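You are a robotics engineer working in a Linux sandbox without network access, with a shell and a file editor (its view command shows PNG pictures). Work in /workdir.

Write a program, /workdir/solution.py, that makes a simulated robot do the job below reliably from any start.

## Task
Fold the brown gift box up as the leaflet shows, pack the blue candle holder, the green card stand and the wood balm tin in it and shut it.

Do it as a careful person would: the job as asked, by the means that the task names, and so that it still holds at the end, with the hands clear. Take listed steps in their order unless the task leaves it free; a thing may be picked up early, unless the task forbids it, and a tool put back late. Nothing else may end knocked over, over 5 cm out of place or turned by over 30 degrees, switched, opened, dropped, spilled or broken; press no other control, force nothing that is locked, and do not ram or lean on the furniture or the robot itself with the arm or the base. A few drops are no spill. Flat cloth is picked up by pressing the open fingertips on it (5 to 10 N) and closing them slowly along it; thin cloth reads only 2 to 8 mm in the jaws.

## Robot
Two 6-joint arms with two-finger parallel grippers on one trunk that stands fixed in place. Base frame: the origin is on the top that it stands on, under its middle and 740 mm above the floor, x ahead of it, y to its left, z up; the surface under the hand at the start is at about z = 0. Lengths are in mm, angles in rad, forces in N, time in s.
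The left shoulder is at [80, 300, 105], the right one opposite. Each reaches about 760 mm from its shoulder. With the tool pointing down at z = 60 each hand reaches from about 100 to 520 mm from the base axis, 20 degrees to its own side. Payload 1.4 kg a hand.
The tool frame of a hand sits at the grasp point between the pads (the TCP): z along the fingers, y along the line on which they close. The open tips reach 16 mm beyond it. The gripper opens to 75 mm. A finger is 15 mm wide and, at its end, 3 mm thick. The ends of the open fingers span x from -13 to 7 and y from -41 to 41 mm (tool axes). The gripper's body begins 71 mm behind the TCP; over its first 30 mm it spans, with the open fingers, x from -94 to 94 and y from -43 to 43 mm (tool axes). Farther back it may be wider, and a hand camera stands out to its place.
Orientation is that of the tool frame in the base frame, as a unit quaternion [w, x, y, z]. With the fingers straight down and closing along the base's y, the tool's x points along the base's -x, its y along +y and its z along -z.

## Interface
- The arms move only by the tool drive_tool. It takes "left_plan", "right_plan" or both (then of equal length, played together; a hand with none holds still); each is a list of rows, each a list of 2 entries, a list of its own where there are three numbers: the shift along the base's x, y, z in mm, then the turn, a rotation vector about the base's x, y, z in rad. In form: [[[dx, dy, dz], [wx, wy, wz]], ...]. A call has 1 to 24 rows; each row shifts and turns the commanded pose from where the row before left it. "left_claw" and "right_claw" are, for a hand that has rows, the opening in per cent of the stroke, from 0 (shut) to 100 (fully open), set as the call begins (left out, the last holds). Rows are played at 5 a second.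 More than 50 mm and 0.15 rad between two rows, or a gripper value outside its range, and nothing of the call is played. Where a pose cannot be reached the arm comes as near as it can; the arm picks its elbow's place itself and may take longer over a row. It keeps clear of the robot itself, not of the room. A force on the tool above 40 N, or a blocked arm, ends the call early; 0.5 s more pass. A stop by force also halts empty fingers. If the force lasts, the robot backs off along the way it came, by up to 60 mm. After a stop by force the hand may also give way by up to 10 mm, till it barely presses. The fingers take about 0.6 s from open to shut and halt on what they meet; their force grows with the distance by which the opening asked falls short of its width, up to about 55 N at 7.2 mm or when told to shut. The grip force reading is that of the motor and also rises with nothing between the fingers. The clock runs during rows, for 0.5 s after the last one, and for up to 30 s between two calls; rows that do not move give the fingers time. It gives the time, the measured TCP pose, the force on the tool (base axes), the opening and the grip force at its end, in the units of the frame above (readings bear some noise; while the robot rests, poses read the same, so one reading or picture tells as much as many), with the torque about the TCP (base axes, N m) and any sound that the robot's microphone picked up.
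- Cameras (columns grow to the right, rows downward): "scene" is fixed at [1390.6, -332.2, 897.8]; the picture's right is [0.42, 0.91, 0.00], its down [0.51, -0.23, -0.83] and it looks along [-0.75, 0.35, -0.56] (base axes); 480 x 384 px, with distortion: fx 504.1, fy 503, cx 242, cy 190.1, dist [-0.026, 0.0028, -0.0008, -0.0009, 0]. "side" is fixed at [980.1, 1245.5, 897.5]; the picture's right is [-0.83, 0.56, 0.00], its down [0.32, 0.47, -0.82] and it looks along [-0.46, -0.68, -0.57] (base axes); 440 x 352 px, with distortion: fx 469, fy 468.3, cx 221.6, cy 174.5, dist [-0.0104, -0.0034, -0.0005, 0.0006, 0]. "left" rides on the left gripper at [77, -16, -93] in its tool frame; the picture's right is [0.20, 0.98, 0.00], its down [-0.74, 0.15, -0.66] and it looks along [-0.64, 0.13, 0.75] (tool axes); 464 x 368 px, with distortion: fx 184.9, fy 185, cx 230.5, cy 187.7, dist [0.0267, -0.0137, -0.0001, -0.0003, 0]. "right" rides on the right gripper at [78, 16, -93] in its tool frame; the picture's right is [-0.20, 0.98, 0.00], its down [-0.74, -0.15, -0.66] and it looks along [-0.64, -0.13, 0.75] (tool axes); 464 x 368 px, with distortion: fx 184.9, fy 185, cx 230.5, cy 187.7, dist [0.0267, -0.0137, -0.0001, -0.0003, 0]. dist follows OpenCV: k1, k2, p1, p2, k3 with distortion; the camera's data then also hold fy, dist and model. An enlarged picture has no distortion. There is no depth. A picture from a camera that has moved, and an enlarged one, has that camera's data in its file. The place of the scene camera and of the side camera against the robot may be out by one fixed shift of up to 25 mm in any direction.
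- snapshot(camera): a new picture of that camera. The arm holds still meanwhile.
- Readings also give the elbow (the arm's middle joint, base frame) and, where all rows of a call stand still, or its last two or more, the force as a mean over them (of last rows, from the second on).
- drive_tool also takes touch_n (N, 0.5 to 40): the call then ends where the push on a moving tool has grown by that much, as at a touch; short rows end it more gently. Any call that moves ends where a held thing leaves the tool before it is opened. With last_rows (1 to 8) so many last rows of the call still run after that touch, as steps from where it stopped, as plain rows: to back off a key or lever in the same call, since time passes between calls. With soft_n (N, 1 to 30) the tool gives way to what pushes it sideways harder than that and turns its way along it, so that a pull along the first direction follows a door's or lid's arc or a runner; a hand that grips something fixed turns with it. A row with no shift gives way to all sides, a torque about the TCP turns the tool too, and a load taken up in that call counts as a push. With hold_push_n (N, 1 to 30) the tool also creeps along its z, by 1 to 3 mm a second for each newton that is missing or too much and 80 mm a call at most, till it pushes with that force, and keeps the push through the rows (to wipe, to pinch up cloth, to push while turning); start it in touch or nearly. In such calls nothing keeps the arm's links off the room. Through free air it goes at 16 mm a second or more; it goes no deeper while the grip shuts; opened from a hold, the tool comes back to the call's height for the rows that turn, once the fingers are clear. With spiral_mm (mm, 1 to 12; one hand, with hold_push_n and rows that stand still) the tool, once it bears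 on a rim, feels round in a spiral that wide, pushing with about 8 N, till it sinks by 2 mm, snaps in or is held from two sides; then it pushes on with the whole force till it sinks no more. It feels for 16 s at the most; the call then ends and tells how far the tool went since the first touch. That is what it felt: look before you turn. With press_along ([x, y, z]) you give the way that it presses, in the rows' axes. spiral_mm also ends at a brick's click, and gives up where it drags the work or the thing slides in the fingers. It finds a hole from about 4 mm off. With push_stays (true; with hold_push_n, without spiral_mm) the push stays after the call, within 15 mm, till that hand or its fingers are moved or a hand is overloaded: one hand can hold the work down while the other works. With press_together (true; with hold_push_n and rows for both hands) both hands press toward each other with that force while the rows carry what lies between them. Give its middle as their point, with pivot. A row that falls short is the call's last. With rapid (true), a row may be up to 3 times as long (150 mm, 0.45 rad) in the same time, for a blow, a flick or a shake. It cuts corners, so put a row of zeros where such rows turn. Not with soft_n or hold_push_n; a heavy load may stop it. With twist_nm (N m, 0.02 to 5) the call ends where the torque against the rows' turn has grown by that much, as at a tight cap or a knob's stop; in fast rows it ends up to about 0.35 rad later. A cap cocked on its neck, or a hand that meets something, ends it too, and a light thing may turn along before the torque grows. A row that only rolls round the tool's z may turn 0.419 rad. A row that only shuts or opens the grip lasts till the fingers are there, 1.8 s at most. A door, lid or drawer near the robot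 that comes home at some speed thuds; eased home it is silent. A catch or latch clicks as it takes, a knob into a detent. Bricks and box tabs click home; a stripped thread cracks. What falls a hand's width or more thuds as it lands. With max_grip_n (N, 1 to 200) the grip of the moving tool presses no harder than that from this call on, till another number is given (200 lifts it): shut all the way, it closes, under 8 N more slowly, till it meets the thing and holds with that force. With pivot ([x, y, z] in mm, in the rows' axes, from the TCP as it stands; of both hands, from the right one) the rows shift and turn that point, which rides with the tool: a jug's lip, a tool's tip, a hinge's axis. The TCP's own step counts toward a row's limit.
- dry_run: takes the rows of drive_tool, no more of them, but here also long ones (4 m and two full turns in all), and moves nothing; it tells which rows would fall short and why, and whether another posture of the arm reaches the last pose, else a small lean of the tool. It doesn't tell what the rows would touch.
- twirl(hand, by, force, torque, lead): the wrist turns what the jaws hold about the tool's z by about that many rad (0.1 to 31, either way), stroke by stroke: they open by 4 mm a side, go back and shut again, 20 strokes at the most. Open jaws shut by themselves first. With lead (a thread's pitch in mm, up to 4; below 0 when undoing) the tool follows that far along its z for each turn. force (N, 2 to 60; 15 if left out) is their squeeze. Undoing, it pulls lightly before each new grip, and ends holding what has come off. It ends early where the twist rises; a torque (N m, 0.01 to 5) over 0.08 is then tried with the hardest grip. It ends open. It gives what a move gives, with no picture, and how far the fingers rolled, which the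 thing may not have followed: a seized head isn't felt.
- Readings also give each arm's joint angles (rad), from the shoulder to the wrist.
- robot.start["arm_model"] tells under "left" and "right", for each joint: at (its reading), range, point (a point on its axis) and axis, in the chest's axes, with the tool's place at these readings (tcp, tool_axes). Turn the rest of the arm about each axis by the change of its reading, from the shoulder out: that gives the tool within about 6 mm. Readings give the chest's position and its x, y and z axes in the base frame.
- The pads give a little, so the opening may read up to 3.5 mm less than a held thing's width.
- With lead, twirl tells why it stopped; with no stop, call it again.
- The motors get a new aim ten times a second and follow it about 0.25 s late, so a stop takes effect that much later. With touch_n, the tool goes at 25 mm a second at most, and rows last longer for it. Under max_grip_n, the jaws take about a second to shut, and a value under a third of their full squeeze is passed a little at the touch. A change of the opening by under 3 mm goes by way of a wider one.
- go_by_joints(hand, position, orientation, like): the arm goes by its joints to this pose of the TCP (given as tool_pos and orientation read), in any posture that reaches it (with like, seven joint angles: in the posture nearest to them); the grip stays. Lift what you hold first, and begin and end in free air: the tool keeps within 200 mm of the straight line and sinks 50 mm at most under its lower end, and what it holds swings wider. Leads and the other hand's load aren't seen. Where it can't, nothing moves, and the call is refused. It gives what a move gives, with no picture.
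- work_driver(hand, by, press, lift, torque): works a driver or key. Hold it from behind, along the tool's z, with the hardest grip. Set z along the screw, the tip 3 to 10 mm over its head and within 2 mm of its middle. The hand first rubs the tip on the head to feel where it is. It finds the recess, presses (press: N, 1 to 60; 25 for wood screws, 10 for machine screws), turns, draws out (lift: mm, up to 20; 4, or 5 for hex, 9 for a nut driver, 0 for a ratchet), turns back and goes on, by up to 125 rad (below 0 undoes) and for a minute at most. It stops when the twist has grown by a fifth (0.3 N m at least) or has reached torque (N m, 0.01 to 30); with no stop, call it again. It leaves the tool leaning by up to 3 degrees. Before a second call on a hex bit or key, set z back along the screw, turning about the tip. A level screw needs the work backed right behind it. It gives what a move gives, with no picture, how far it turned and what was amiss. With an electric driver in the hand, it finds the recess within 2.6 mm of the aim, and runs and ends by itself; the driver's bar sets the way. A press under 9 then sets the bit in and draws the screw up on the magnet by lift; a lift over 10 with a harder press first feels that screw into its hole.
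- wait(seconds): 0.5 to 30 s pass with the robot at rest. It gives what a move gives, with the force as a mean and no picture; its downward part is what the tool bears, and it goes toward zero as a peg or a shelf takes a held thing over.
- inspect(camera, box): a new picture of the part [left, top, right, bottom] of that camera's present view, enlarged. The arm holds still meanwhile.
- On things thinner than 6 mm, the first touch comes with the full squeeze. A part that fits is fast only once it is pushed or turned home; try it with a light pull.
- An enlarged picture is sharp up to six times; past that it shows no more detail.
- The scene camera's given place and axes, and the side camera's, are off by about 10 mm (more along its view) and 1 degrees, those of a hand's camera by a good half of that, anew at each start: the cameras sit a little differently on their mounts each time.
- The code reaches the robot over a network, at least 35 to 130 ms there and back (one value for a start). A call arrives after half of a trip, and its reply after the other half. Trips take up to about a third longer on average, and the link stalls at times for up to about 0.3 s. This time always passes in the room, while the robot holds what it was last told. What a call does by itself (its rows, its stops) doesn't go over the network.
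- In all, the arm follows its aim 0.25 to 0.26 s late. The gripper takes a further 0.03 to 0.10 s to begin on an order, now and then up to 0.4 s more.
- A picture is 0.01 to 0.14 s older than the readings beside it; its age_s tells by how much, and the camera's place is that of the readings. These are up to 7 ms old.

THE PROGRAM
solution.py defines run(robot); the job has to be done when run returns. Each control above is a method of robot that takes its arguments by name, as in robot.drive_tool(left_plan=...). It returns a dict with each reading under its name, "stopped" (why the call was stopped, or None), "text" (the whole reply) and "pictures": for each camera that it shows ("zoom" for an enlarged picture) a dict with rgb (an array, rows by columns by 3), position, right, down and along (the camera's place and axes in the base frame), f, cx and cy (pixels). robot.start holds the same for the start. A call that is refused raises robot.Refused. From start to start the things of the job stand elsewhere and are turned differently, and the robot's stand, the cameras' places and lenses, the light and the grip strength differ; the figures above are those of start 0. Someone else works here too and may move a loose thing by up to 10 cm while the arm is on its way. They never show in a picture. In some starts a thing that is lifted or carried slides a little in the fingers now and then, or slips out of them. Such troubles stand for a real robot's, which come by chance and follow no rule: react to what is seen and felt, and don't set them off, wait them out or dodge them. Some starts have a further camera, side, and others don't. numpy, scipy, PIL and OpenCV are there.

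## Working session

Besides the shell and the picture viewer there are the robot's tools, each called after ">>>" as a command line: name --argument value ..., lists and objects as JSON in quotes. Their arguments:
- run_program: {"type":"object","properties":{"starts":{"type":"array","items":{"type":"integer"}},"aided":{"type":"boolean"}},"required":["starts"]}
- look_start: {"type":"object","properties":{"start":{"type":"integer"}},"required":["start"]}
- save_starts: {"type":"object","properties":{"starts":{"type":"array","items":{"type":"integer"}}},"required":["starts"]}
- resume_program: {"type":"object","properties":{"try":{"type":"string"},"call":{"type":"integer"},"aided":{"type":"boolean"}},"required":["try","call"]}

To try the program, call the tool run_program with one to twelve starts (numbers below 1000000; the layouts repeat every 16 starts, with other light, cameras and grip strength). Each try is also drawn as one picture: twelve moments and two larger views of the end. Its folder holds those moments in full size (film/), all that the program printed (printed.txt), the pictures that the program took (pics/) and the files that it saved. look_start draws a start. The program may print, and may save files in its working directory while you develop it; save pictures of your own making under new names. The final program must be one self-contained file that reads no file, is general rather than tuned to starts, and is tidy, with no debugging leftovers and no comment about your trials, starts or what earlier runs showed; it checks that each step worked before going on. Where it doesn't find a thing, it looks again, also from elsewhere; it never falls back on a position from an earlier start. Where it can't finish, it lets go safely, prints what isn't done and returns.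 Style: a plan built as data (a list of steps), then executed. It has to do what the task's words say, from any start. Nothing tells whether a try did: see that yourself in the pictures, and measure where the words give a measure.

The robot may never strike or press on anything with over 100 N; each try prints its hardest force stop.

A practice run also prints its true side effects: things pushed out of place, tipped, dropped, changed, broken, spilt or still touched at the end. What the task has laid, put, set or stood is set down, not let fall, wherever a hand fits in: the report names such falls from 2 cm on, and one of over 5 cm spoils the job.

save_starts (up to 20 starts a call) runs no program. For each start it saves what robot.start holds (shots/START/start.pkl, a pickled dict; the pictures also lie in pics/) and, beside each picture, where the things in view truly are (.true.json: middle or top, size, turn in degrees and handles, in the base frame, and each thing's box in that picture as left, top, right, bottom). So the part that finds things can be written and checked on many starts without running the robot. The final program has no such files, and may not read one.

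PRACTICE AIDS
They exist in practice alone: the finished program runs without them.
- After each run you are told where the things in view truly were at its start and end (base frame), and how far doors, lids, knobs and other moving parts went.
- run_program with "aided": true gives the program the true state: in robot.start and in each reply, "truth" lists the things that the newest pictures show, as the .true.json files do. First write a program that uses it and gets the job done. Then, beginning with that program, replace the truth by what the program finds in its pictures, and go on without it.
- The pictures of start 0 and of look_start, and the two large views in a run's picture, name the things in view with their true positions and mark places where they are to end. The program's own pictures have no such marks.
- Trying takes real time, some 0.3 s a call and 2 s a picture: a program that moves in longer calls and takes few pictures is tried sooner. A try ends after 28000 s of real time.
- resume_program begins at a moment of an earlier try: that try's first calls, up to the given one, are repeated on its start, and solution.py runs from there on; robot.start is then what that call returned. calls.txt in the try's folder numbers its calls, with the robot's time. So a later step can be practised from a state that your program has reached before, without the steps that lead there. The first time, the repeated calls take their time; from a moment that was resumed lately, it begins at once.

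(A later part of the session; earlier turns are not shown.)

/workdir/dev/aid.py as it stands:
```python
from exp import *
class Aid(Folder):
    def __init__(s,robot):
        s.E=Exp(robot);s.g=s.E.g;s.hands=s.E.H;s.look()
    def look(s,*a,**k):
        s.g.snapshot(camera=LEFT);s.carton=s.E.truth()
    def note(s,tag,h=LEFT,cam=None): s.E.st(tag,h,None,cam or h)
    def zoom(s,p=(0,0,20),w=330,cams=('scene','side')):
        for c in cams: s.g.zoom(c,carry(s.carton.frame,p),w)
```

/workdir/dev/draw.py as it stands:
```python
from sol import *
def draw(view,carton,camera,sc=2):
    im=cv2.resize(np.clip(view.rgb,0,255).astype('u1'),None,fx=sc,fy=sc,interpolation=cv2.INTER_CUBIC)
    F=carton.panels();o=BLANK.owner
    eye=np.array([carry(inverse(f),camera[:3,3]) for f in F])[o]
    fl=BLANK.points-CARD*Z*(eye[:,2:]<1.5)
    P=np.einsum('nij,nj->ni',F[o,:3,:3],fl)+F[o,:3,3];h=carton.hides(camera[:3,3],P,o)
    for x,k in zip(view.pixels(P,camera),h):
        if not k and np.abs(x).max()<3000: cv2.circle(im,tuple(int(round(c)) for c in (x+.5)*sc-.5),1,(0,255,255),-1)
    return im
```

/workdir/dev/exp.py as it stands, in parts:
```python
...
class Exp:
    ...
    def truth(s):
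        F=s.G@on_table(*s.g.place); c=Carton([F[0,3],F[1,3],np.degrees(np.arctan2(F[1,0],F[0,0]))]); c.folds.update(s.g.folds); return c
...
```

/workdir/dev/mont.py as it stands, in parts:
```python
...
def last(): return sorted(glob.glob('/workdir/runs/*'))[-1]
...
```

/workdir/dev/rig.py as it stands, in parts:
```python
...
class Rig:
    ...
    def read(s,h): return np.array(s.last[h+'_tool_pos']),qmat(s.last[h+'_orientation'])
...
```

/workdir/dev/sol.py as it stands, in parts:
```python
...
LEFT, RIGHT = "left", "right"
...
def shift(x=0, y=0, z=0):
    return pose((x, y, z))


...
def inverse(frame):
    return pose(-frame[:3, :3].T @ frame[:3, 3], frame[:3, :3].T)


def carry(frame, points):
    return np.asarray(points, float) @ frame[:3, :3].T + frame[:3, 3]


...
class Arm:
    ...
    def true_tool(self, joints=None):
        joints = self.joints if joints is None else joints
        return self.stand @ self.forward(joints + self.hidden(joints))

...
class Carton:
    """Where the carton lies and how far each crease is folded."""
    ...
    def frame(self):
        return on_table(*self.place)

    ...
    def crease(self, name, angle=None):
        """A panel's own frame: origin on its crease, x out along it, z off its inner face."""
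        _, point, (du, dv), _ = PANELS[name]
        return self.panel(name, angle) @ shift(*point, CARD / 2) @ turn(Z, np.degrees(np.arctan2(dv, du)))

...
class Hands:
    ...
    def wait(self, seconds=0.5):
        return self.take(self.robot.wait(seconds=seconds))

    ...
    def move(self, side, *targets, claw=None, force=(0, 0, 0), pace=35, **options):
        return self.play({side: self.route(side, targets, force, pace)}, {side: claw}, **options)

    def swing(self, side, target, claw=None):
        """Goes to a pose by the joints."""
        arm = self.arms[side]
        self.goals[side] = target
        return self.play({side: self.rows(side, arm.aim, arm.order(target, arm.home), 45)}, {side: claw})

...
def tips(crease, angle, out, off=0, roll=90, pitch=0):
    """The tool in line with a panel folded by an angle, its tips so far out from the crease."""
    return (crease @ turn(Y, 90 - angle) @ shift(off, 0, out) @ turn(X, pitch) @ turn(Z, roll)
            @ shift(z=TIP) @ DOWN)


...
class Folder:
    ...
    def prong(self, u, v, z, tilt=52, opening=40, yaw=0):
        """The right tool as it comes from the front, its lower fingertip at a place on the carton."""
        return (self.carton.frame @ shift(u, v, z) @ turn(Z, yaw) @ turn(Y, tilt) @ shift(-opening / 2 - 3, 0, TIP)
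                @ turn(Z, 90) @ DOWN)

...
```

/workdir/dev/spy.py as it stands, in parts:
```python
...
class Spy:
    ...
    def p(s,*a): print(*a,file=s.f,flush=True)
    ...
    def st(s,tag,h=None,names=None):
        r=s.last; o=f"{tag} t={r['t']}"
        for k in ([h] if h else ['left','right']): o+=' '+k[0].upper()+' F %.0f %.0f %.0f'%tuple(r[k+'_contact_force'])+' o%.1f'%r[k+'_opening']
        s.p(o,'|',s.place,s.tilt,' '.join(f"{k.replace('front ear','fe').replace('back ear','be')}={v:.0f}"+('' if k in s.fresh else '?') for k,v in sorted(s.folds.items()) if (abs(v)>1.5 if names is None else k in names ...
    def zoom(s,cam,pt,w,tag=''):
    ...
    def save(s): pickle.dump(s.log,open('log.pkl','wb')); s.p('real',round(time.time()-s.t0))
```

>>> resume_program --try "023_start5" --call 56 --aided true

```text
start 5: the program ran to its end; ended at 169 s after 84 calls; force stops 0; side effects: carton inner is still touched; picture: runs/025_start5/film.png
truly, at the start (base frame, mm): brown gift box middle [338.0, 247.0, 2.0], turned 113.0 degrees; blue candle holder middle [324.0, -17.0, 14.0], turned 84.0 degrees; brown gift box inside top [336.0, 246.0, 3.0], turned 113.0 degrees; green card stand middle [409.0, -26.0, 14.0], turned 84.0 degrees; wood balm tin middle [494.0, -34.0, 14.0], turned 84.0 degrees; folded green t-shirt middle [455.0, -245.0, 31.0], turned 91.0 degrees; brown gift box front wall middle [436.0, 288.0, 2.0], turned to -0.0 degrees (shut 90.0, open 0.0); folded green t-shirt middle [445.0, -249.0, 10.0], turned 89.0 degrees; brown gift box wall top middle [462.0, 299.0, 2.0], turned to -0.0 degrees (shut 90.0, open 0.0); brown gift box inner wall middle [487.0, 309.0, 2.0], turned to 0.0 degrees (shut 90.0,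 open 0.0); brown gift box right front ear middle [394.0, 391.0, 2.0], turned to -0.0 degrees (shut 90.0, open 0.0); brown gift box right side middle [295.0, 349.0, 2.0], turned to 0.0 degrees (shut 90.0, open 0.0); brown gift box left front ear middle [480.0, 186.0, 2.0], turned to -0.0 degrees (shut 90.0, open 0.0); brown gift box left side middle [381.0, 144.0, 2.0], turned to 0.0 degrees (shut 90.0, open 0.0); blue t-shirt middle [208.0, -283.0, 31.0], its own corners (two of the hem, then the upper outer ends) [[285.0, -276.0, 1.0], [213.0, -286.0, 1.0], [157.0, -182.0, 1.0], [262.0, -358.0, 1.0]], the middle of its top edge [123.0, -259.0, 5.0], 20% lying open; brown gift box back wall middle [240.0, 205.0, 2.0], turned to -0.0 degrees (shut 90.0, open 0.0)
truly, at the end (base frame, mm): brown gift box middle [373.0, 330.0, 2.0], turned -13.0 degrees; blue candle holder middle [324.0, -17.0, 14.0], turned 84.0 degrees; brown gift box inside top [373.0, 332.0, 3.0], turned -13.0 degrees; green card stand middle [409.0, -26.0, 14.0], turned 84.0 degrees; wood balm tin middle [494.0, -34.0, 14.0], turned 84.0 degrees; brown gift box inner wall middle [336.0, 173.0, 2.0], turned to 0.4 degrees (shut 90.0, open 0.0); brown gift box left front ear middle [289.0, 264.0, 33.0], turned to 78.5 degrees (shut 90.0, open 0.0); brown gift box wall top middle [342.0, 200.0, 2.0], turned to -0.3 degrees (shut 90.0, open 0.0); brown gift box right front ear middle [418.0, 234.0, 33.0], turned to 79.5 degrees (shut 90.0, open 0.0); brown gift box front wall middle [349.0, 227.0, 2.0], turned to -0.0 degrees (shut 90.0, open 0.0); brown gift box left side middle [282.0, 352.0, 25.0], turned to 73.3 degrees (shut 90.0, open 0.0); brown gift box right side middle [464.0, 309.0, 25.0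], turned to 73.4 degrees (shut 90.0, open 0.0); brown gift box left back ear middle [326.0, 427.0, 33.0], turned to 79.8 degrees (shut 90.0, open 0.0); grey order tray middle [409.0, -26.0, 6.0], turned 84.0 degrees; brown gift box right back ear middle [458.0, 396.0, 33.0], turned to 77.9 degrees (shut 90.0, open 0.0); brown gift box back wall middle [397.0, 434.0, 2.0], turned to 0.0 degrees (shut 90.0, open 0.0)
truly, parts that move: brown gift box front wall turns from 90 (shut) to 0 (open) degrees: -0 at the start, -3.9 to 0.2 on the way, -0 at the end; brown gift box wall top turns from 90 (shut) to 0 (open) degrees: -0 at the start, -0.3 to 1.2 on the way, -0.3 at the end; brown gift box inner wall turns from 90 (shut) to 0 (open) degrees: 0 at the start, 0 to 2.3 on the way, 0.4 at the end; brown gift box right front ear turns from 90 (shut) to 0 (open) degrees: -0 at the start, -0.9 to 155.5 on the way, 79.5 at the end; brown gift box right side turns from 90 (shut) to 0 (open) degrees: 0 at the start, 0 to 87.9 on the way, 73.4 at the end; brown gift box left front ear turns from 90 (shut) to 0 (open) degrees: -0 at the start, -0.9 to 153.3 on the way, 78.5 at the end; brown gift box left side turns from 90 (shut) to 0 (open) degrees: 0 at the start, 0 to 90.2 on the way, 73.3 at the end; brown gift box back wall turns from 90 (shut) to 0 (open) degrees: -0 at the start, -0.7 to 1 on the way, 0 at the end
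```

```bash
cd /workdir && ./o -6: 3 0.9
```

```text
== runs/025_start5
in lag[-3. -3.  2.] t=72.7 L F -0 1 -0 o24.0 | [432. 257.   0.] 0 side+=74 side-=73
seized 72.8 p0 a-50 r90 moved 0 out 30 lag[-1. -1.  3.] t=74.7 L F -2 1 0 o2.3 | [434. 257.  -1.] 0 side+=73 side-=73
(550, 250, -15) lag[-3.  0.  3.] t=79.5 L F -6 2 -1 o2.3 | [553. 251. -15.] 1 side+=73 side-=89
(560, 270, -30) lag[-1. -1.  2.] t=81.0 L F 5 -2 1 o2.3 | [564. 268. -31.] 0 side+=73 side-=90
(545, 305, -45) lag[-3. -1.  2.] t=82.4 L F 4 -0 1 o2.3 | [547. 303. -46.] 0 side+=73 side-=90
(510, 320, -60) lag[-2.  2.  2.] t=84.0 L F 4 -1 1 o2.3 | [512. 320. -61.] 1 side+=73 side-=90
(420, 320, -90) lag[-0.  3.  2.] t=86.2 L F 2 1 0 o2.3 | [423. 321. -90.] 1 side+=73 side-=90
(370, 325, -103) lag[1. 1. 2.] t=87.9 L F 2 1 0 o2.3 | [ 374.  324. -104.] 1 side+=73 side-=89
calls 12
pin lag[ -4.  -6. -10.] t=98.6 R F -1 -8 23 o39.0 | [ 374.  325. -104.] 0 side+=73 side-=73
has back ear- -1 lag[-2.  1.  1.] t=105.5 L F -2 -1 -0 o2.1 | [ 373.  326. -103.] 0 be-=10 side+=73? side-=88
turned lag[-2. -1.  1.] t=110.6 L F 2 -2 2 o2.1 | [ 374.  327. -104.] 1 be-=156 front=-4 inner=2 side+=73 side-=88
off lag[-2.  0.  3.] t=115.5 L F -1 -1 -2 o24.0 | [ 374.  327. -104.] 0 be-=80 side+=73? side-=73
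has back ear+ 1 lag[1. 1. 0.] t=120.7 L F 3 1 0 o2.0 | [ 375.  327. -104.] 0 be+=6 be-=80 side+=87 side-=73?
turned lag[-2.  2.  3.] t=125.8 L F -4 -2 -3 o2.0 | [ 374.  328. -103.] 0 be+=152 be-=80 front=-4 inner=2 side+=87 side-=73
off lag[-1.  3.  2.] t=131.3 L F -3 -0 -1 o24.0 | [ 374.  328. -103.] 0 be+=78 be-=80 side+=74 side-=73?
has front ear+ 1 lag[-0.  2.  1.] t=136.8 L F 3 0 1 o2.1 | [ 374.  328. -103.] 0 be+=78 be-=80 fe+=9 side+=88 side-=73
turned lag[-0. -1.  3.] t=141.9 L F -2 -0 -2 o2.1 | [ 374.  328. -103.] 1 be+=78 be-=80 front=-3 fe+=156 side+=88 side-=73
off lag[-2. -0.  1.] t=146.7 L F 0 -0 -2 o24.3 | [ 374.  328. -103.] 0 be+=78 be-=80 front=-2 fe+=80 side+=73 side-=73
pin lag[-3. -5. -9.] t=153.5 R F -2 -10 23 o39.1 | [ 373.  329. -103.] 0 be+=78 be-=80 fe+=80 side+=73 side-=73
has front ear- -1 lag[-3.  2.  4.] t=158.8 L F -2 0 -1 o2.2 | [ 373.  330. -103.] 0 be+=78 be-=80 fe+=80 fe-=7 side+=73 side-=88
turned lag[-1. -1.  3.] t=163.9 L F -0 0 -0 o2.2 | [ 373.  330. -103.] 0 be+=78 be-=80 fe+=80 fe-=153 side+=73 side-=88
off lag[-1. -0.  1.] t=168.7 L F 0 1 -1 o24.0 | [ 373.  330. -103.] 0 be+=78 be-=80 fe+=80 fe-=78 side+=73 side-=73
real 150
```

View /workdir/pics/m0.png

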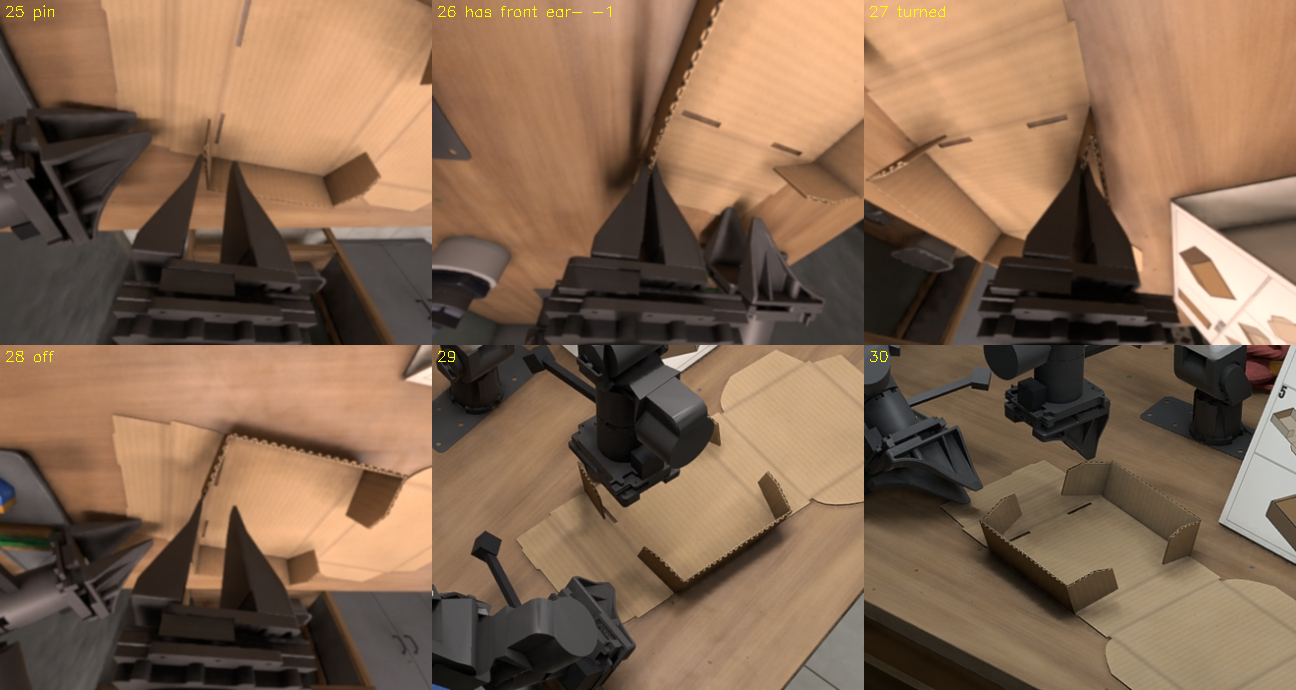

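```bash
cd /workdir
tail -1 runs/025_start5/calls.txt
cat > solution.py <<'E'
import sys; sys.path.insert(0,'/workdir/dev')
from aid import *
def run(robot):
    J=Aid(robot);H=J.hands;P=J.prong;c=J.carton
    def N(t,h=RIGHT): J.note(t,h,RIGHT);J.zoom((85,0,40),260,['scene'])
    def L(u,z,l=20,v=35): return tips(c.frame@shift(u,v,z),90+l,0)
    H.move(RIGHT,shift(z=25)@H.goals[RIGHT],P(200,-15,20))
    H.swing(LEFT,L(0,60),claw=0);H.move(LEFT,L(0,9));H.move(LEFT,L(0,4),force=(0,0,-18),pace=4)
    H.move(RIGHT,P(194,-15,4));H.move(RIGHT,(P(194,-15,0),(0,0,-4)),(P(187,-15,0),(0,0,-4)),pace=4)
    F=-6*c.frame[:3,0]
    H.move(RIGHT,(P(186,-15,0),F-3*Z),*[P(81.5+104*cos(a),-15,104*sin(a)) for a in(2,5,10,15,20,25,30)],force=F);N('pry')
    H.move(RIGHT,P(196,-15,40));H.move(RIGHT,P(198,-30,6,45,0),claw=0);H.move(RIGHT,P(168,-30,6,45,0),pace=10);N('under')
    def tip(f,t,s=28):
        k=Carton((0,0,0));k.folds.update(front=f,top=t,inner=t);return carry(k.crease('inner'),(s,0,-1.5))[[0,2]]
    def U(u,z,w=0,tilt=50): return P(u+(w+3)*cos(tilt),-35,z-(w+3)*sin(tilt),tilt,w)
    H.move(RIGHT,*[U(*tip(f,t)) for f,t in((20,0),(30,2),(40,4),(52,7),(65,10))],pace=12);N('65')
    H.move(RIGHT,*[U(*tip(f,t)) for f,t in((78,14),(90,18))],pace=12);N('90')
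    H.move(RIGHT,*[U(*tip(f,t)) for f,t in((92,28),(93,38),(93,46))],pace=8);N('185')
    H.move(RIGHT,U(50,47,50),claw=50);N('open')
    H.move(RIGHT,U(54,42,44),claw=44);N('fork')
    H.move(LEFT,L(5,55),L(38,55));N('left up',LEFT)
    H.move(LEFT,*[L(*tip(90,t,38)) for t in(55,62,70,76)],pace=8);N('240',LEFT)
    H.move(LEFT,L(60,11),L(70,10),pace=5);N('270',LEFT)
    J.g.save()
E
```

```text
140 169.1 s inspect
```

>>> resume_program --try "025_start5" --call 140 --aided true

```text
start 5: the program ran to its end; ended at 198 s after 42 calls; force stops 2, the hardest at 43 N; side effects: none; picture: runs/026_start5/film.png
truly, at the start (base frame, mm): brown gift box middle [338.0, 247.0, 2.0], turned 113.0 degrees; blue candle holder middle [324.0, -17.0, 14.0], turned 84.0 degrees; brown gift box inside top [336.0, 246.0, 3.0], turned 113.0 degrees; green card stand middle [409.0, -26.0, 14.0], turned 84.0 degrees; wood balm tin middle [494.0, -34.0, 14.0], turned 84.0 degrees; folded green t-shirt middle [455.0, -245.0, 31.0], turned 91.0 degrees; brown gift box front wall middle [436.0, 288.0, 2.0], turned to -0.0 degrees (shut 90.0, open 0.0); folded green t-shirt middle [445.0, -249.0, 10.0], turned 89.0 degrees; brown gift box wall top middle [462.0, 299.0, 2.0], turned to -0.0 degrees (shut 90.0, open 0.0); brown gift box inner wall middle [487.0, 309.0, 2.0], turned to 0.0 degrees (shut 90.0, open 0.0); brown gift box right front ear middle [394.0, 391.0, 2.0], turned to -0.0 degrees (shut 90.0, open 0.0); brown gift box right side middle [295.0, 349.0, 2.0], turned to 0.0 degrees (shut 90.0, open 0.0); brown gift box left front ear middle [480.0, 186.0, 2.0], turned to -0.0 degrees (shut 90.0, open 0.0); brown gift box left side middle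 [381.0, 144.0, 2.0], turned to 0.0 degrees (shut 90.0, open 0.0); blue t-shirt middle [208.0, -283.0, 31.0], its own corners (two of the hem, then the upper outer ends) [[285.0, -276.0, 1.0], [213.0, -286.0, 1.0], [157.0, -182.0, 1.0], [262.0, -358.0, 1.0]], the middle of its top edge [123.0, -259.0, 5.0], 20% lying open; brown gift box back wall middle [240.0, 205.0, 2.0], turned to -0.0 degrees (shut 90.0, open 0.0)
truly, at the end (base frame, mm): brown gift box middle [367.0, 329.0, 2.0], turned -15.0 degrees; blue candle holder middle [324.0, -17.0, 14.0], turned 84.0 degrees; brown gift box inside top [367.0, 331.0, 3.0], turned -15.0 degrees; green card stand middle [409.0, -26.0, 14.0], turned 84.0 degrees; wood balm tin middle [494.0, -34.0, 14.0], turned 84.0 degrees; brown gift box right front ear middle [408.0, 231.0, 33.0], turned to 79.4 degrees (shut 90.0, open 0.0); brown gift box left front ear middle [277.0, 259.0, 32.0], turned to 63.8 degrees (shut 90.0, open 0.0); brown gift box front wall middle [339.0, 227.0, 2.0], turned to 0.1 degrees (shut 90.0, open 0.0); brown gift box wall top middle [331.0, 200.0, 2.0], turned to -0.1 degrees (shut 90.0, open 0.0); brown gift box right side middle [457.0, 305.0, 25.0], turned to 73.3 degrees (shut 90.0, open 0.0); brown gift box inner wall middle [324.0, 173.0, 2.0], turned to 0.1 degrees (shut 90.0, open 0.0); brown gift box left side middle [277.0, 354.0, 25.0], turned to 73.7 degrees (shut 90.0, open 0.0); brown gift box right back ear middle [454.0, 392.0, 33.0], turned to 77.8 degrees (shut 90.0, open 0.0); brown gift box left back ear middle [324.0, 427.0, 33.0], turned to 79.7 degrees (shut 90.0, open 0.0); brown gift box back wall middle [395.0, 432.0, 2.0], turned to -0.0 degrees (shut 90.0, open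 0.0); brown gift box lid middle [421.0, 529.0, 2.0], turned to 0.0 degrees (shut 90.0, open 0.0)
truly, parts that move: brown gift box front wall turns from 90 (shut) to 0 (open) degrees: -0 at the start, -3.9 to 0.2 on the way, 0.1 at the end; brown gift box wall top turns from 90 (shut) to 0 (open) degrees: -0 at the start, -0.3 to 1.2 on the way, -0.1 at the end; brown gift box inner wall turns from 90 (shut) to 0 (open) degrees: 0 at the start, 0 to 2.3 on the way, 0.1 at the end; brown gift box right front ear turns from 90 (shut) to 0 (open) degrees: -0 at the start, -0.9 to 155.5 on the way, 79.4 at the end; brown gift box right side turns from 90 (shut) to 0 (open) degrees: 0 at the start, 0 to 87.9 on the way, 73.3 at the end; brown gift box left front ear turns from 90 (shut) to 0 (open) degrees: -0 at the start, -0.9 to 153.3 on the way, 63.8 at the end; brown gift box left side turns from 90 (shut) to 0 (open) degrees: 0 at the start, 0 to 90.2 on the way, 73.7 at the end; brown gift box back wall turns from 90 (shut) to 0 (open) degrees: -0 at the start, -0.7 to 1 on the way, -0 at the end
```

```bash
cd /workdir && ./o 2::2 4 0.8
```

```text
== runs/026_start5
  !! 178.3 ['stopped in row 3 (right hand): the force on the tool passed its limit at 43 N  me']
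  !! 179.3 ['stopped in row 2 (right hand): the force on the tool passed its limit at 40 N  me']
pry lag[0. 0. 0.] t=179.3 R F 1 -0 1 o39.9 | [ 372.  328. -104.] 0 be+=78 be-=80 fe+=79 fe-=78 side+=73 side-=73
under lag[-1.  1.  2.] t=182.9 R F -1 -2 0 o0.0 | [ 372.  328. -104.] 0 be+=78 be-=80 fe+=79 fe-=78 side+=73 side-=73
65 lag[-0. -1. -0.] t=185.9 R F -2 -4 1 o0.0 | [ 372.  328. -104.] 0 be+=78 be-=80 fe+=79 fe-=78 side+=73 side-=73
90 lag[-1.  1.  0.] t=187.7 R F -2 -3 0 o0.0 | [ 372.  328. -104.] 0 be+=78 be-=80 fe+=79 fe-=78 side+=73 side-=73
185 lag[-2.  0.  1.] t=189.6 R F -0 -0 1 o0.0 | [ 372.  328. -104.] 0 be+=78 be-=80 fe+=79 fe-=78 side+=73 side-=73
open lag[-1.  1. -2.] t=190.7 R F 2 3 0 o50.1 | [ 367.  329. -105.] 0 be+=78 be-=80 fe+=79 fe-=64 side+=73 side-=74
fork lag[-1.  1. -1.] t=191.7 R F 3 4 -1 o44.1 | [ 367.  329. -105.] 0 be+=78 be-=80 fe+=79 fe-=64 side+=73 side-=74
left up lag[-0.  3. -3.] t=193.2 L F 2 1 0 o0.1 | [ 367.  329. -105.] 0 be+=78 be-=80 fe+=79 fe-=64 side+=73 side-=74
240 lag[ 0.  3. -1.] t=195.6 L F 2 1 1 o0.1 | [ 367.  329. -105.] 0 be+=78 be-=80 fe+=79 fe-=64 side+=73 side-=74
270 lag[ 0.  1. -2.] t=197.5 L F 3 1 0 o0.1 | [ 367.  329. -105.] 0 be+=78 be-=80 fe+=79 fe-=64 side+=73 side-=74
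real 44
```

View /workdir/pics/m0.png

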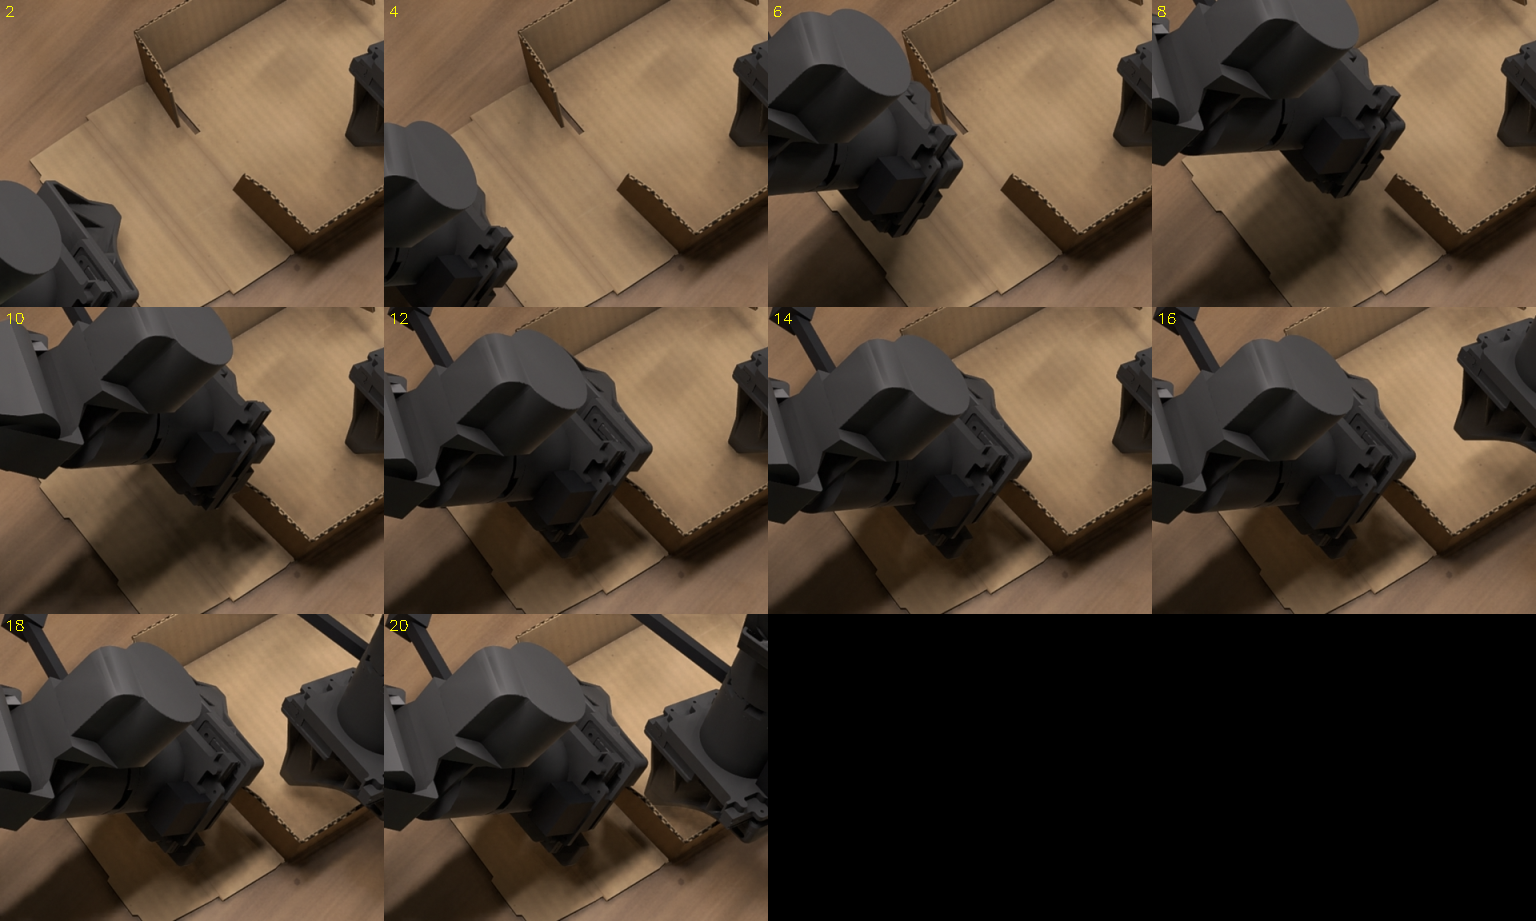

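```bash
cd /workdir && cat > solution.py <<'E'
import sys; sys.path.insert(0,'/workdir/dev')
from aid import *
def run(robot):
    J=Aid(robot);H=J.hands;P=J.prong;c=J.carton;R=H.arms[RIGHT]
    def N(t):
        T=inverse(c.frame)@R.true_tool();J.g.p(t,carry(T,[[0,-23,16],[0,23,16]]).ravel(),c.frame[:3,:3].T@R.force,J.g.last['right_wrist_torque'],np.degrees(R.joints-R.aim))
    H.move(RIGHT,shift(z=25)@H.goals[RIGHT],P(200,-15,20));N(20)
    for z in(8,4,2,0,-2): H.move(RIGHT,P(194,-15,z),pace=4);N(z)
    J.zoom((200,0,30),300);J.note('',RIGHT)
    H.move(RIGHT,P(194,-15,0),force=(0,0,-4));N('ff')
    H.move(RIGHT,P(187,-15,0),force=(0,0,-4),pace=3);N('in')
    J.g.save()
E
```

```text
(no output)
```

>>> resume_program --try "025_start5" --call 140 --aided true

```text
start 5: the program ran to its end; ended at 180 s after 16 calls; force stops 1, the hardest at 41 N; side effects: none; picture: runs/027_start5/film.png
truly, at the start (base frame, mm): brown gift box middle [338.0, 247.0, 2.0], turned 113.0 degrees; blue candle holder middle [324.0, -17.0, 14.0], turned 84.0 degrees; brown gift box inside top [336.0, 246.0, 3.0], turned 113.0 degrees; green card stand middle [409.0, -26.0, 14.0], turned 84.0 degrees; wood balm tin middle [494.0, -34.0, 14.0], turned 84.0 degrees; folded green t-shirt middle [455.0, -245.0, 31.0], turned 91.0 degrees; brown gift box front wall middle [436.0, 288.0, 2.0], turned to -0.0 degrees (shut 90.0, open 0.0); folded green t-shirt middle [445.0, -249.0, 10.0], turned 89.0 degrees; brown gift box wall top middle [462.0, 299.0, 2.0], turned to -0.0 degrees (shut 90.0, open 0.0); brown gift box inner wall middle [487.0, 309.0, 2.0], turned to 0.0 degrees (shut 90.0, open 0.0); brown gift box right front ear middle [394.0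, 391.0, 2.0], turned to -0.0 degrees (shut 90.0, open 0.0); brown gift box right side middle [295.0, 349.0, 2.0], turned to 0.0 degrees (shut 90.0, open 0.0); brown gift box left front ear middle [480.0, 186.0, 2.0], turned to -0.0 degrees (shut 90.0, open 0.0); brown gift box left side middle [381.0, 144.0, 2.0], turned to 0.0 degrees (shut 90.0, open 0.0); blue t-shirt middle [208.0, -283.0, 31.0], its own corners (two of the hem, then the upper outer ends) [[285.0, -276.0, 1.0], [213.0, -286.0, 1.0], [157.0, -182.0, 1.0], [262.0, -358.0, 1.0]], the middle of its top edge [123.0, -259.0, 5.0], 20% lying open; brown gift box back wall middle [240.0, 205.0, 2.0], turned to -0.0 degrees (shut 90.0, open 0.0)
truly, at the end (base frame, mm): brown gift box middle [373.0, 329.0, 2.0], turned -13.0 degrees; blue candle holder middle [324.0, -17.0, 14.0], turned 84.0 degrees; brown gift box inside top [373.0, 331.0, 3.0], turned -13.0 degrees; green card stand middle [409.0, -26.0, 14.0], turned 84.0 degrees; wood balm tin middle [494.0, -34.0, 14.0], turned 84.0 degrees; brown gift box inner wall middle [335.0, 172.0, 2.0], turned to 0.1 degrees (shut 90.0, open 0.0); brown gift box wall top middle [342.0, 199.0, 2.0], turned to -0.2 degrees (shut 90.0, open 0.0); brown gift box left front ear middle [289.0, 263.0, 33.0], turned to 78.5 degrees (shut 90.0, open 0.0); brown gift box front wall middle [348.0, 226.0, 2.0], turned to -0.0 degrees (shut 90.0, open 0.0); brown gift box left side middle [282.0, 351.0, 25.0], turned to 73.3 degrees (shut 90.0, open 0.0); brown gift box right front ear middle [418.0, 233.0, 33.0], turned to 79.5 degrees (shut 90.0, open 0.0); brown gift box left back ear middle [326.0, 426.0, 33.0], turned to 79.8 degrees (shut 90.0, open 0.0); brown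 gift box right side middle [464.0, 308.0, 25.0], turned to 73.4 degrees (shut 90.0, open 0.0); grey order tray middle [409.0, -26.0, 6.0], turned 84.0 degrees; brown gift box right back ear middle [458.0, 395.0, 33.0], turned to 77.9 degrees (shut 90.0, open 0.0); brown gift box back wall middle [397.0, 433.0, 2.0], turned to 0.0 degrees (shut 90.0, open 0.0)
truly, parts that move: brown gift box front wall turns from 90 (shut) to 0 (open) degrees: -0 at the start, -0 to -0 on the way, -0 at the end; brown gift box wall top turns from 90 (shut) to 0 (open) degrees: -0 at the start, -0.3 to -0 on the way, -0.2 at the end; brown gift box inner wall turns from 90 (shut) to 0 (open) degrees: 0 at the start, 0 to 0.4 on the way, 0.1 at the end; brown gift box right front ear turns from 90 (shut) to 0 (open) degrees: -0 at the start, -0 to 79.5 on the way, 79.5 at the end; brown gift box right side turns from 90 (shut) to 0 (open) degrees: 0 at the start, 0 to 73.4 on the way, 73.4 at the end; brown gift box left front ear turns from 90 (shut) to 0 (open) degrees: -0 at the start, -0 to 78.5 on the way, 78.5 at the end; brown gift box left side turns from 90 (shut) to 0 (open) degrees: 0 at the start, 0 to 73.3 on the way, 73.3 at the end; brown gift box back wall turns from 90 (shut) to 0 (open) degrees: -0 at the start, -0 to -0 on the way, 0 at the end
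```

```bash
cd /workdir && ./o 1: 3 0.9
```

```text
== runs/027_start5
20 [208.    3.2  -2.7 176.8   3.4  31.2] [-4.3  6.2  6.8] [0.05, -0.12, 0.01] [ 0.2  1.3  0.2  1.1  7.4 -0.7]
8 [207.6   1.2  -9.6 176.    1.6  23.8] [19.   6.2 25.1] [-0.6, 0.03, 0.05] [-0.2  0.1 -0.   3.6  6.5 -1.1]
4 [207.7   0.7 -10.6 176.3   1.2  23.1] [21.7  6.6 30.1] [-0.77, 0.05, 0.11] [-0.4 -0.2 -0.1  3.9  5.8 -1.1]
  !! 175.0 ['stopped in row 1 (right hand): the force on the tool passed its limit at 41 N  me']
2 [202.6   4.3  -1.8 172.4   4.5  32.9] [6.  0.8 7.6] [-0.16, 0.04, 0.03] [0. 0. 0. 0. 0. 0.]
0 [195.3  -8.7  -1.5 166.6  -8.9  34.4] [2.6 2.7 5.7] [-0.24, -0.01, 0.06] [-0.2 -0.1 -0.2  0.5  1.5 -0.4]
-2 [194.3 -10.4  -1.8 165.8 -10.6  34.3] [5.9 2.9 7.9] [-0.22, -0.01, 0.02] [-0.3 -0.  -0.4  0.4  0.6 -0.5]
 lag[ 4. -1.  0.] t=177.6 R F 2 -6 8 o40.0 | [ 373.  329. -103.] 0 be+=78 be-=80 fe+=80 fe-=78 side+=73 side-=73
ff [194.9 -10.8  -3.  166.2 -11.   33. ] [ 5.2  3.1 10.3] [-0.17, 0.02, 0.06] [-0.2 -0.3 -0.7 -1.9 -0.4  0.2]
in [192.7 -11.9  -3.5 163.5 -11.7  32. ] [15.9  4.2 17.6] [-0.43, 0.02, 0.04] [-0.5 -0.6 -0.6 -0.6 -1.1 -0. ]
real 16
```

View /workdir/pics/m0.png

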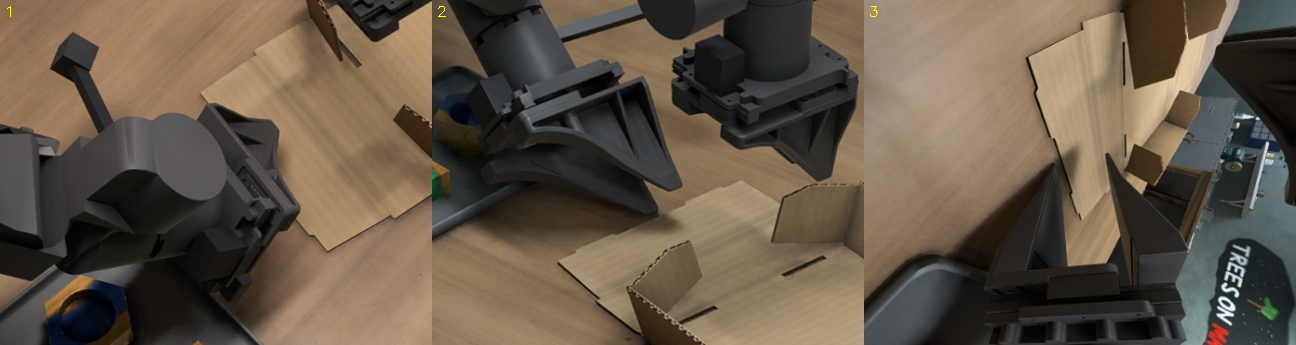

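```bash
cd /workdir && cat > dev/aid.py <<'E'
from exp import *
class Aid(Folder):
    def __init__(s,robot,src=None):
        s.E=Exp(robot);s.g=s.E.g;H=s.hands=s.E.H;s.aims=[]
        if src and os.path.exists(f'/workdir/runs/{src}/aims.pkl'):
            t,a=[e for e in pickle.load(open(f'/workdir/runs/{src}/aims.pkl','rb')) if e[0]<s.g.last['t']-.4][-1]
            for h in a: H.arms[h].aim,H.goals[h]=a[h]
        play=H.play
        def logged(*a,**k):
            r=play(*a,**k);s.aims.append((s.g.last['t'],{h:(H.arms[h].aim,H.goals[h]) for h in H.arms}));pickle.dump(s.aims,open('aims.pkl','wb'));return r
        H.play=logged;s.look()
    def look(s,*a,**k):
        s.g.snapshot(camera=LEFT);s.carton=s.E.truth()
    def note(s,tag,h=LEFT,cam=None,names=None):
        s.g.tag=tag;s.g.snapshot(camera=cam or h);F=s.carton.frame;A=s.hands.arms[h];g=s.g
        tip=lambda T:carry(inverse(F)@T,16*Z);i=lambda v:' '.join('%.0f'%x for x in v)
        ch={k:v for k,v in sorted(g.folds.items()) if abs(v-s.__dict__.setdefault('shown',{}).get(k,0))>1.5};s.shown.update(ch)
        g.p(f"{tag} t{g.last['t']:.0f} {h[0]} lag {i(tip(A.true_tool())-tip(s.hands.goals[h]))} F {i(F[:3,:3].T@A.force)} o{A.opening:.0f} | {i(g.place)} t{g.tilt}",' '.join(f"{k.replace('front ear','fe').replace('back ear','be')}={v:.0f}" for k,v in ch.items()))
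    def zoom(s,p=(0,0,20),w=330,cams=('scene','side')):
        for c in cams: s.g.zoom(c,carry(s.carton.frame,p),w,s.g.tag)
E
cp runs/026_start5/solution.py . && python3 - <<'E'
s=open('/workdir/solution.py').read()
s=s.replace("H.move(RIGHT,shift(z=25)@H.goals[RIGHT],P(200,-15,20))","H.move(RIGHT,shift(z=45)@H.goals[RIGHT]);H.wait();R=H.arms[RIGHT];R.aim=R.joints;H.goals[RIGHT]=R.true_tool();H.move(RIGHT,P(200,-15,20))").replace("['scene']","['side']")
open('/workdir/solution.py','w').write(s)
E
```

```text
(no output)
```

>>> resume_program --try "025_start5" --call 140 --aided true

```text
start 5: the program ran to its end; ended at 202 s after 44 calls; force stops 0; side effects: carton front is still touched; picture: runs/028_start5/film.png
truly, at the start (base frame, mm): brown gift box middle [338.0, 247.0, 2.0], turned 113.0 degrees; blue candle holder middle [324.0, -17.0, 14.0], turned 84.0 degrees; brown gift box inside top [336.0, 246.0, 3.0], turned 113.0 degrees; green card stand middle [409.0, -26.0, 14.0], turned 84.0 degrees; wood balm tin middle [494.0, -34.0, 14.0], turned 84.0 degrees; folded green t-shirt middle [455.0, -245.0, 31.0], turned 91.0 degrees; brown gift box front wall middle [436.0, 288.0, 2.0], turned to -0.0 degrees (shut 90.0, open 0.0); folded green t-shirt middle [445.0, -249.0, 10.0], turned 89.0 degrees; brown gift box wall top middle [462.0, 299.0, 2.0], turned to -0.0 degrees (shut 90.0, open 0.0); brown gift box inner wall middle [487.0, 309.0, 2.0], turned to 0.0 degrees (shut 90.0, open 0.0); brown gift box right front ear middle [394.0, 391.0, 2.0], turned to -0.0 degrees (shut 90.0, open 0.0); brown gift box right side middle [295.0, 349.0, 2.0], turned to 0.0 degrees (shut 90.0, open 0.0); brown gift box left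 front ear middle [480.0, 186.0, 2.0], turned to -0.0 degrees (shut 90.0, open 0.0); brown gift box left side middle [381.0, 144.0, 2.0], turned to 0.0 degrees (shut 90.0, open 0.0); blue t-shirt middle [208.0, -283.0, 31.0], its own corners (two of the hem, then the upper outer ends) [[285.0, -276.0, 1.0], [213.0, -286.0, 1.0], [157.0, -182.0, 1.0], [262.0, -358.0, 1.0]], the middle of its top edge [123.0, -259.0, 5.0], 20% lying open; brown gift box back wall middle [240.0, 205.0, 2.0], turned to -0.0 degrees (shut 90.0, open 0.0)
truly, at the end (base frame, mm): brown gift box middle [371.0, 329.0, 2.0], turned -16.0 degrees; blue candle holder middle [324.0, -17.0, 14.0], turned 84.0 degrees; brown gift box inside top [371.0, 330.0, 3.0], turned -16.0 degrees; green card stand middle [409.0, -26.0, 14.0], turned 84.0 degrees; wood balm tin middle [494.0, -34.0, 14.0], turned 84.0 degrees; brown gift box right front ear middle [412.0, 230.0, 33.0], turned to 79.4 degrees (shut 90.0, open 0.0); brown gift box left front ear middle [281.0, 259.0, 32.0], turned to 64.5 degrees (shut 90.0, open 0.0); brown gift box front wall middle [342.0, 226.0, 2.0], turned to -0.0 degrees (shut 90.0, open 0.0); brown gift box wall top middle [335.0, 199.0, 2.0], turned to 0.0 degrees (shut 90.0, open 0.0); brown gift box right side middle [461.0, 304.0, 25.0], turned to 73.3 degrees (shut 90.0, open 0.0); brown gift box inner wall middle [328.0, 173.0, 2.0], turned to -0.0 degrees (shut 90.0, open 0.0); brown gift box left side middle [281.0, 354.0, 25.0], turned to 73.7 degrees (shut 90.0, open 0.0); brown gift box right back ear middle [459.0, 392.0, 33.0], turned to 77.8 degrees (shut 90.0, open 0.0); brown gift box back wall middle [399.0, 431.0, 2.0], turned to 0.1 degrees (shut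 90.0, open 0.0); brown gift box left back ear middle [328.0, 427.0, 33.0], turned to 79.7 degrees (shut 90.0, open 0.0); brown gift box lid middle [426.0, 528.0, 2.0], turned to -0.1 degrees (shut 90.0, open 0.0)
truly, parts that move: brown gift box front wall turns from 90 (shut) to 0 (open) degrees: -0 at the start, -0 to 0.1 on the way, -0 at the end; brown gift box wall top turns from 90 (shut) to 0 (open) degrees: -0 at the start, -0.3 to -0 on the way, 0 at the end; brown gift box inner wall turns from 90 (shut) to 0 (open) degrees: 0 at the start, -0.1 to 0.4 on the way, -0 at the end; brown gift box right front ear turns from 90 (shut) to 0 (open) degrees: -0 at the start, -0 to 79.5 on the way, 79.4 at the end; brown gift box right side turns from 90 (shut) to 0 (open) degrees: 0 at the start, 0 to 73.4 on the way, 73.3 at the end; brown gift box left front ear turns from 90 (shut) to 0 (open) degrees: -0 at the start, -0 to 78.5 on the way, 64.5 at the end; brown gift box left side turns from 90 (shut) to 0 (open) degrees: 0 at the start, 0 to 74.5 on the way, 73.7 at the end; brown gift box back wall turns from 90 (shut) to 0 (open) degrees: -0 at the start, -0 to 0.1 on the way, 0.1 at the end
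```

```bash
cd /workdir && ./o 2::2 4 0.75
```

```text
== runs/028_start5
pry t183 r lag 2 -0 2 F 1 -1 -1 o40 | 371 325 -104 t0 be+=78 be-=80 fe+=79 fe-=78 side+=73 side-=73
under t187 r lag 24 -5 -9 F 20 3 14 o0 | 371 328 -105 t0 
65 t190 r lag 12 -2 -7 F 3 -1 -1 o0 | 371 329 -105 t0 
90 t192 r lag 10 -2 -7 F 5 -2 -0 o0 | 371 329 -105 t0 
185 t194 r lag 13 -2 -9 F 5 -2 0 o0 | 371 329 -105 t0 
open t195 r lag 7 2 -3 F -4 2 2 o50 | 371 329 -106 t0 fe-=64
fork t196 r lag 7 1 -3 F -4 1 2 o44 | 371 329 -106 t0 
left up t197 l lag -4 -2 1 F -2 2 -0 o0 | 371 329 -106 t0 
240 t200 l lag -3 -1 1 F -1 1 1 o0 | 371 329 -106 t0 
270 t202 l lag -2 -0 0 F -1 3 -0 o0 | 371 329 -106 t0 
real 56
```

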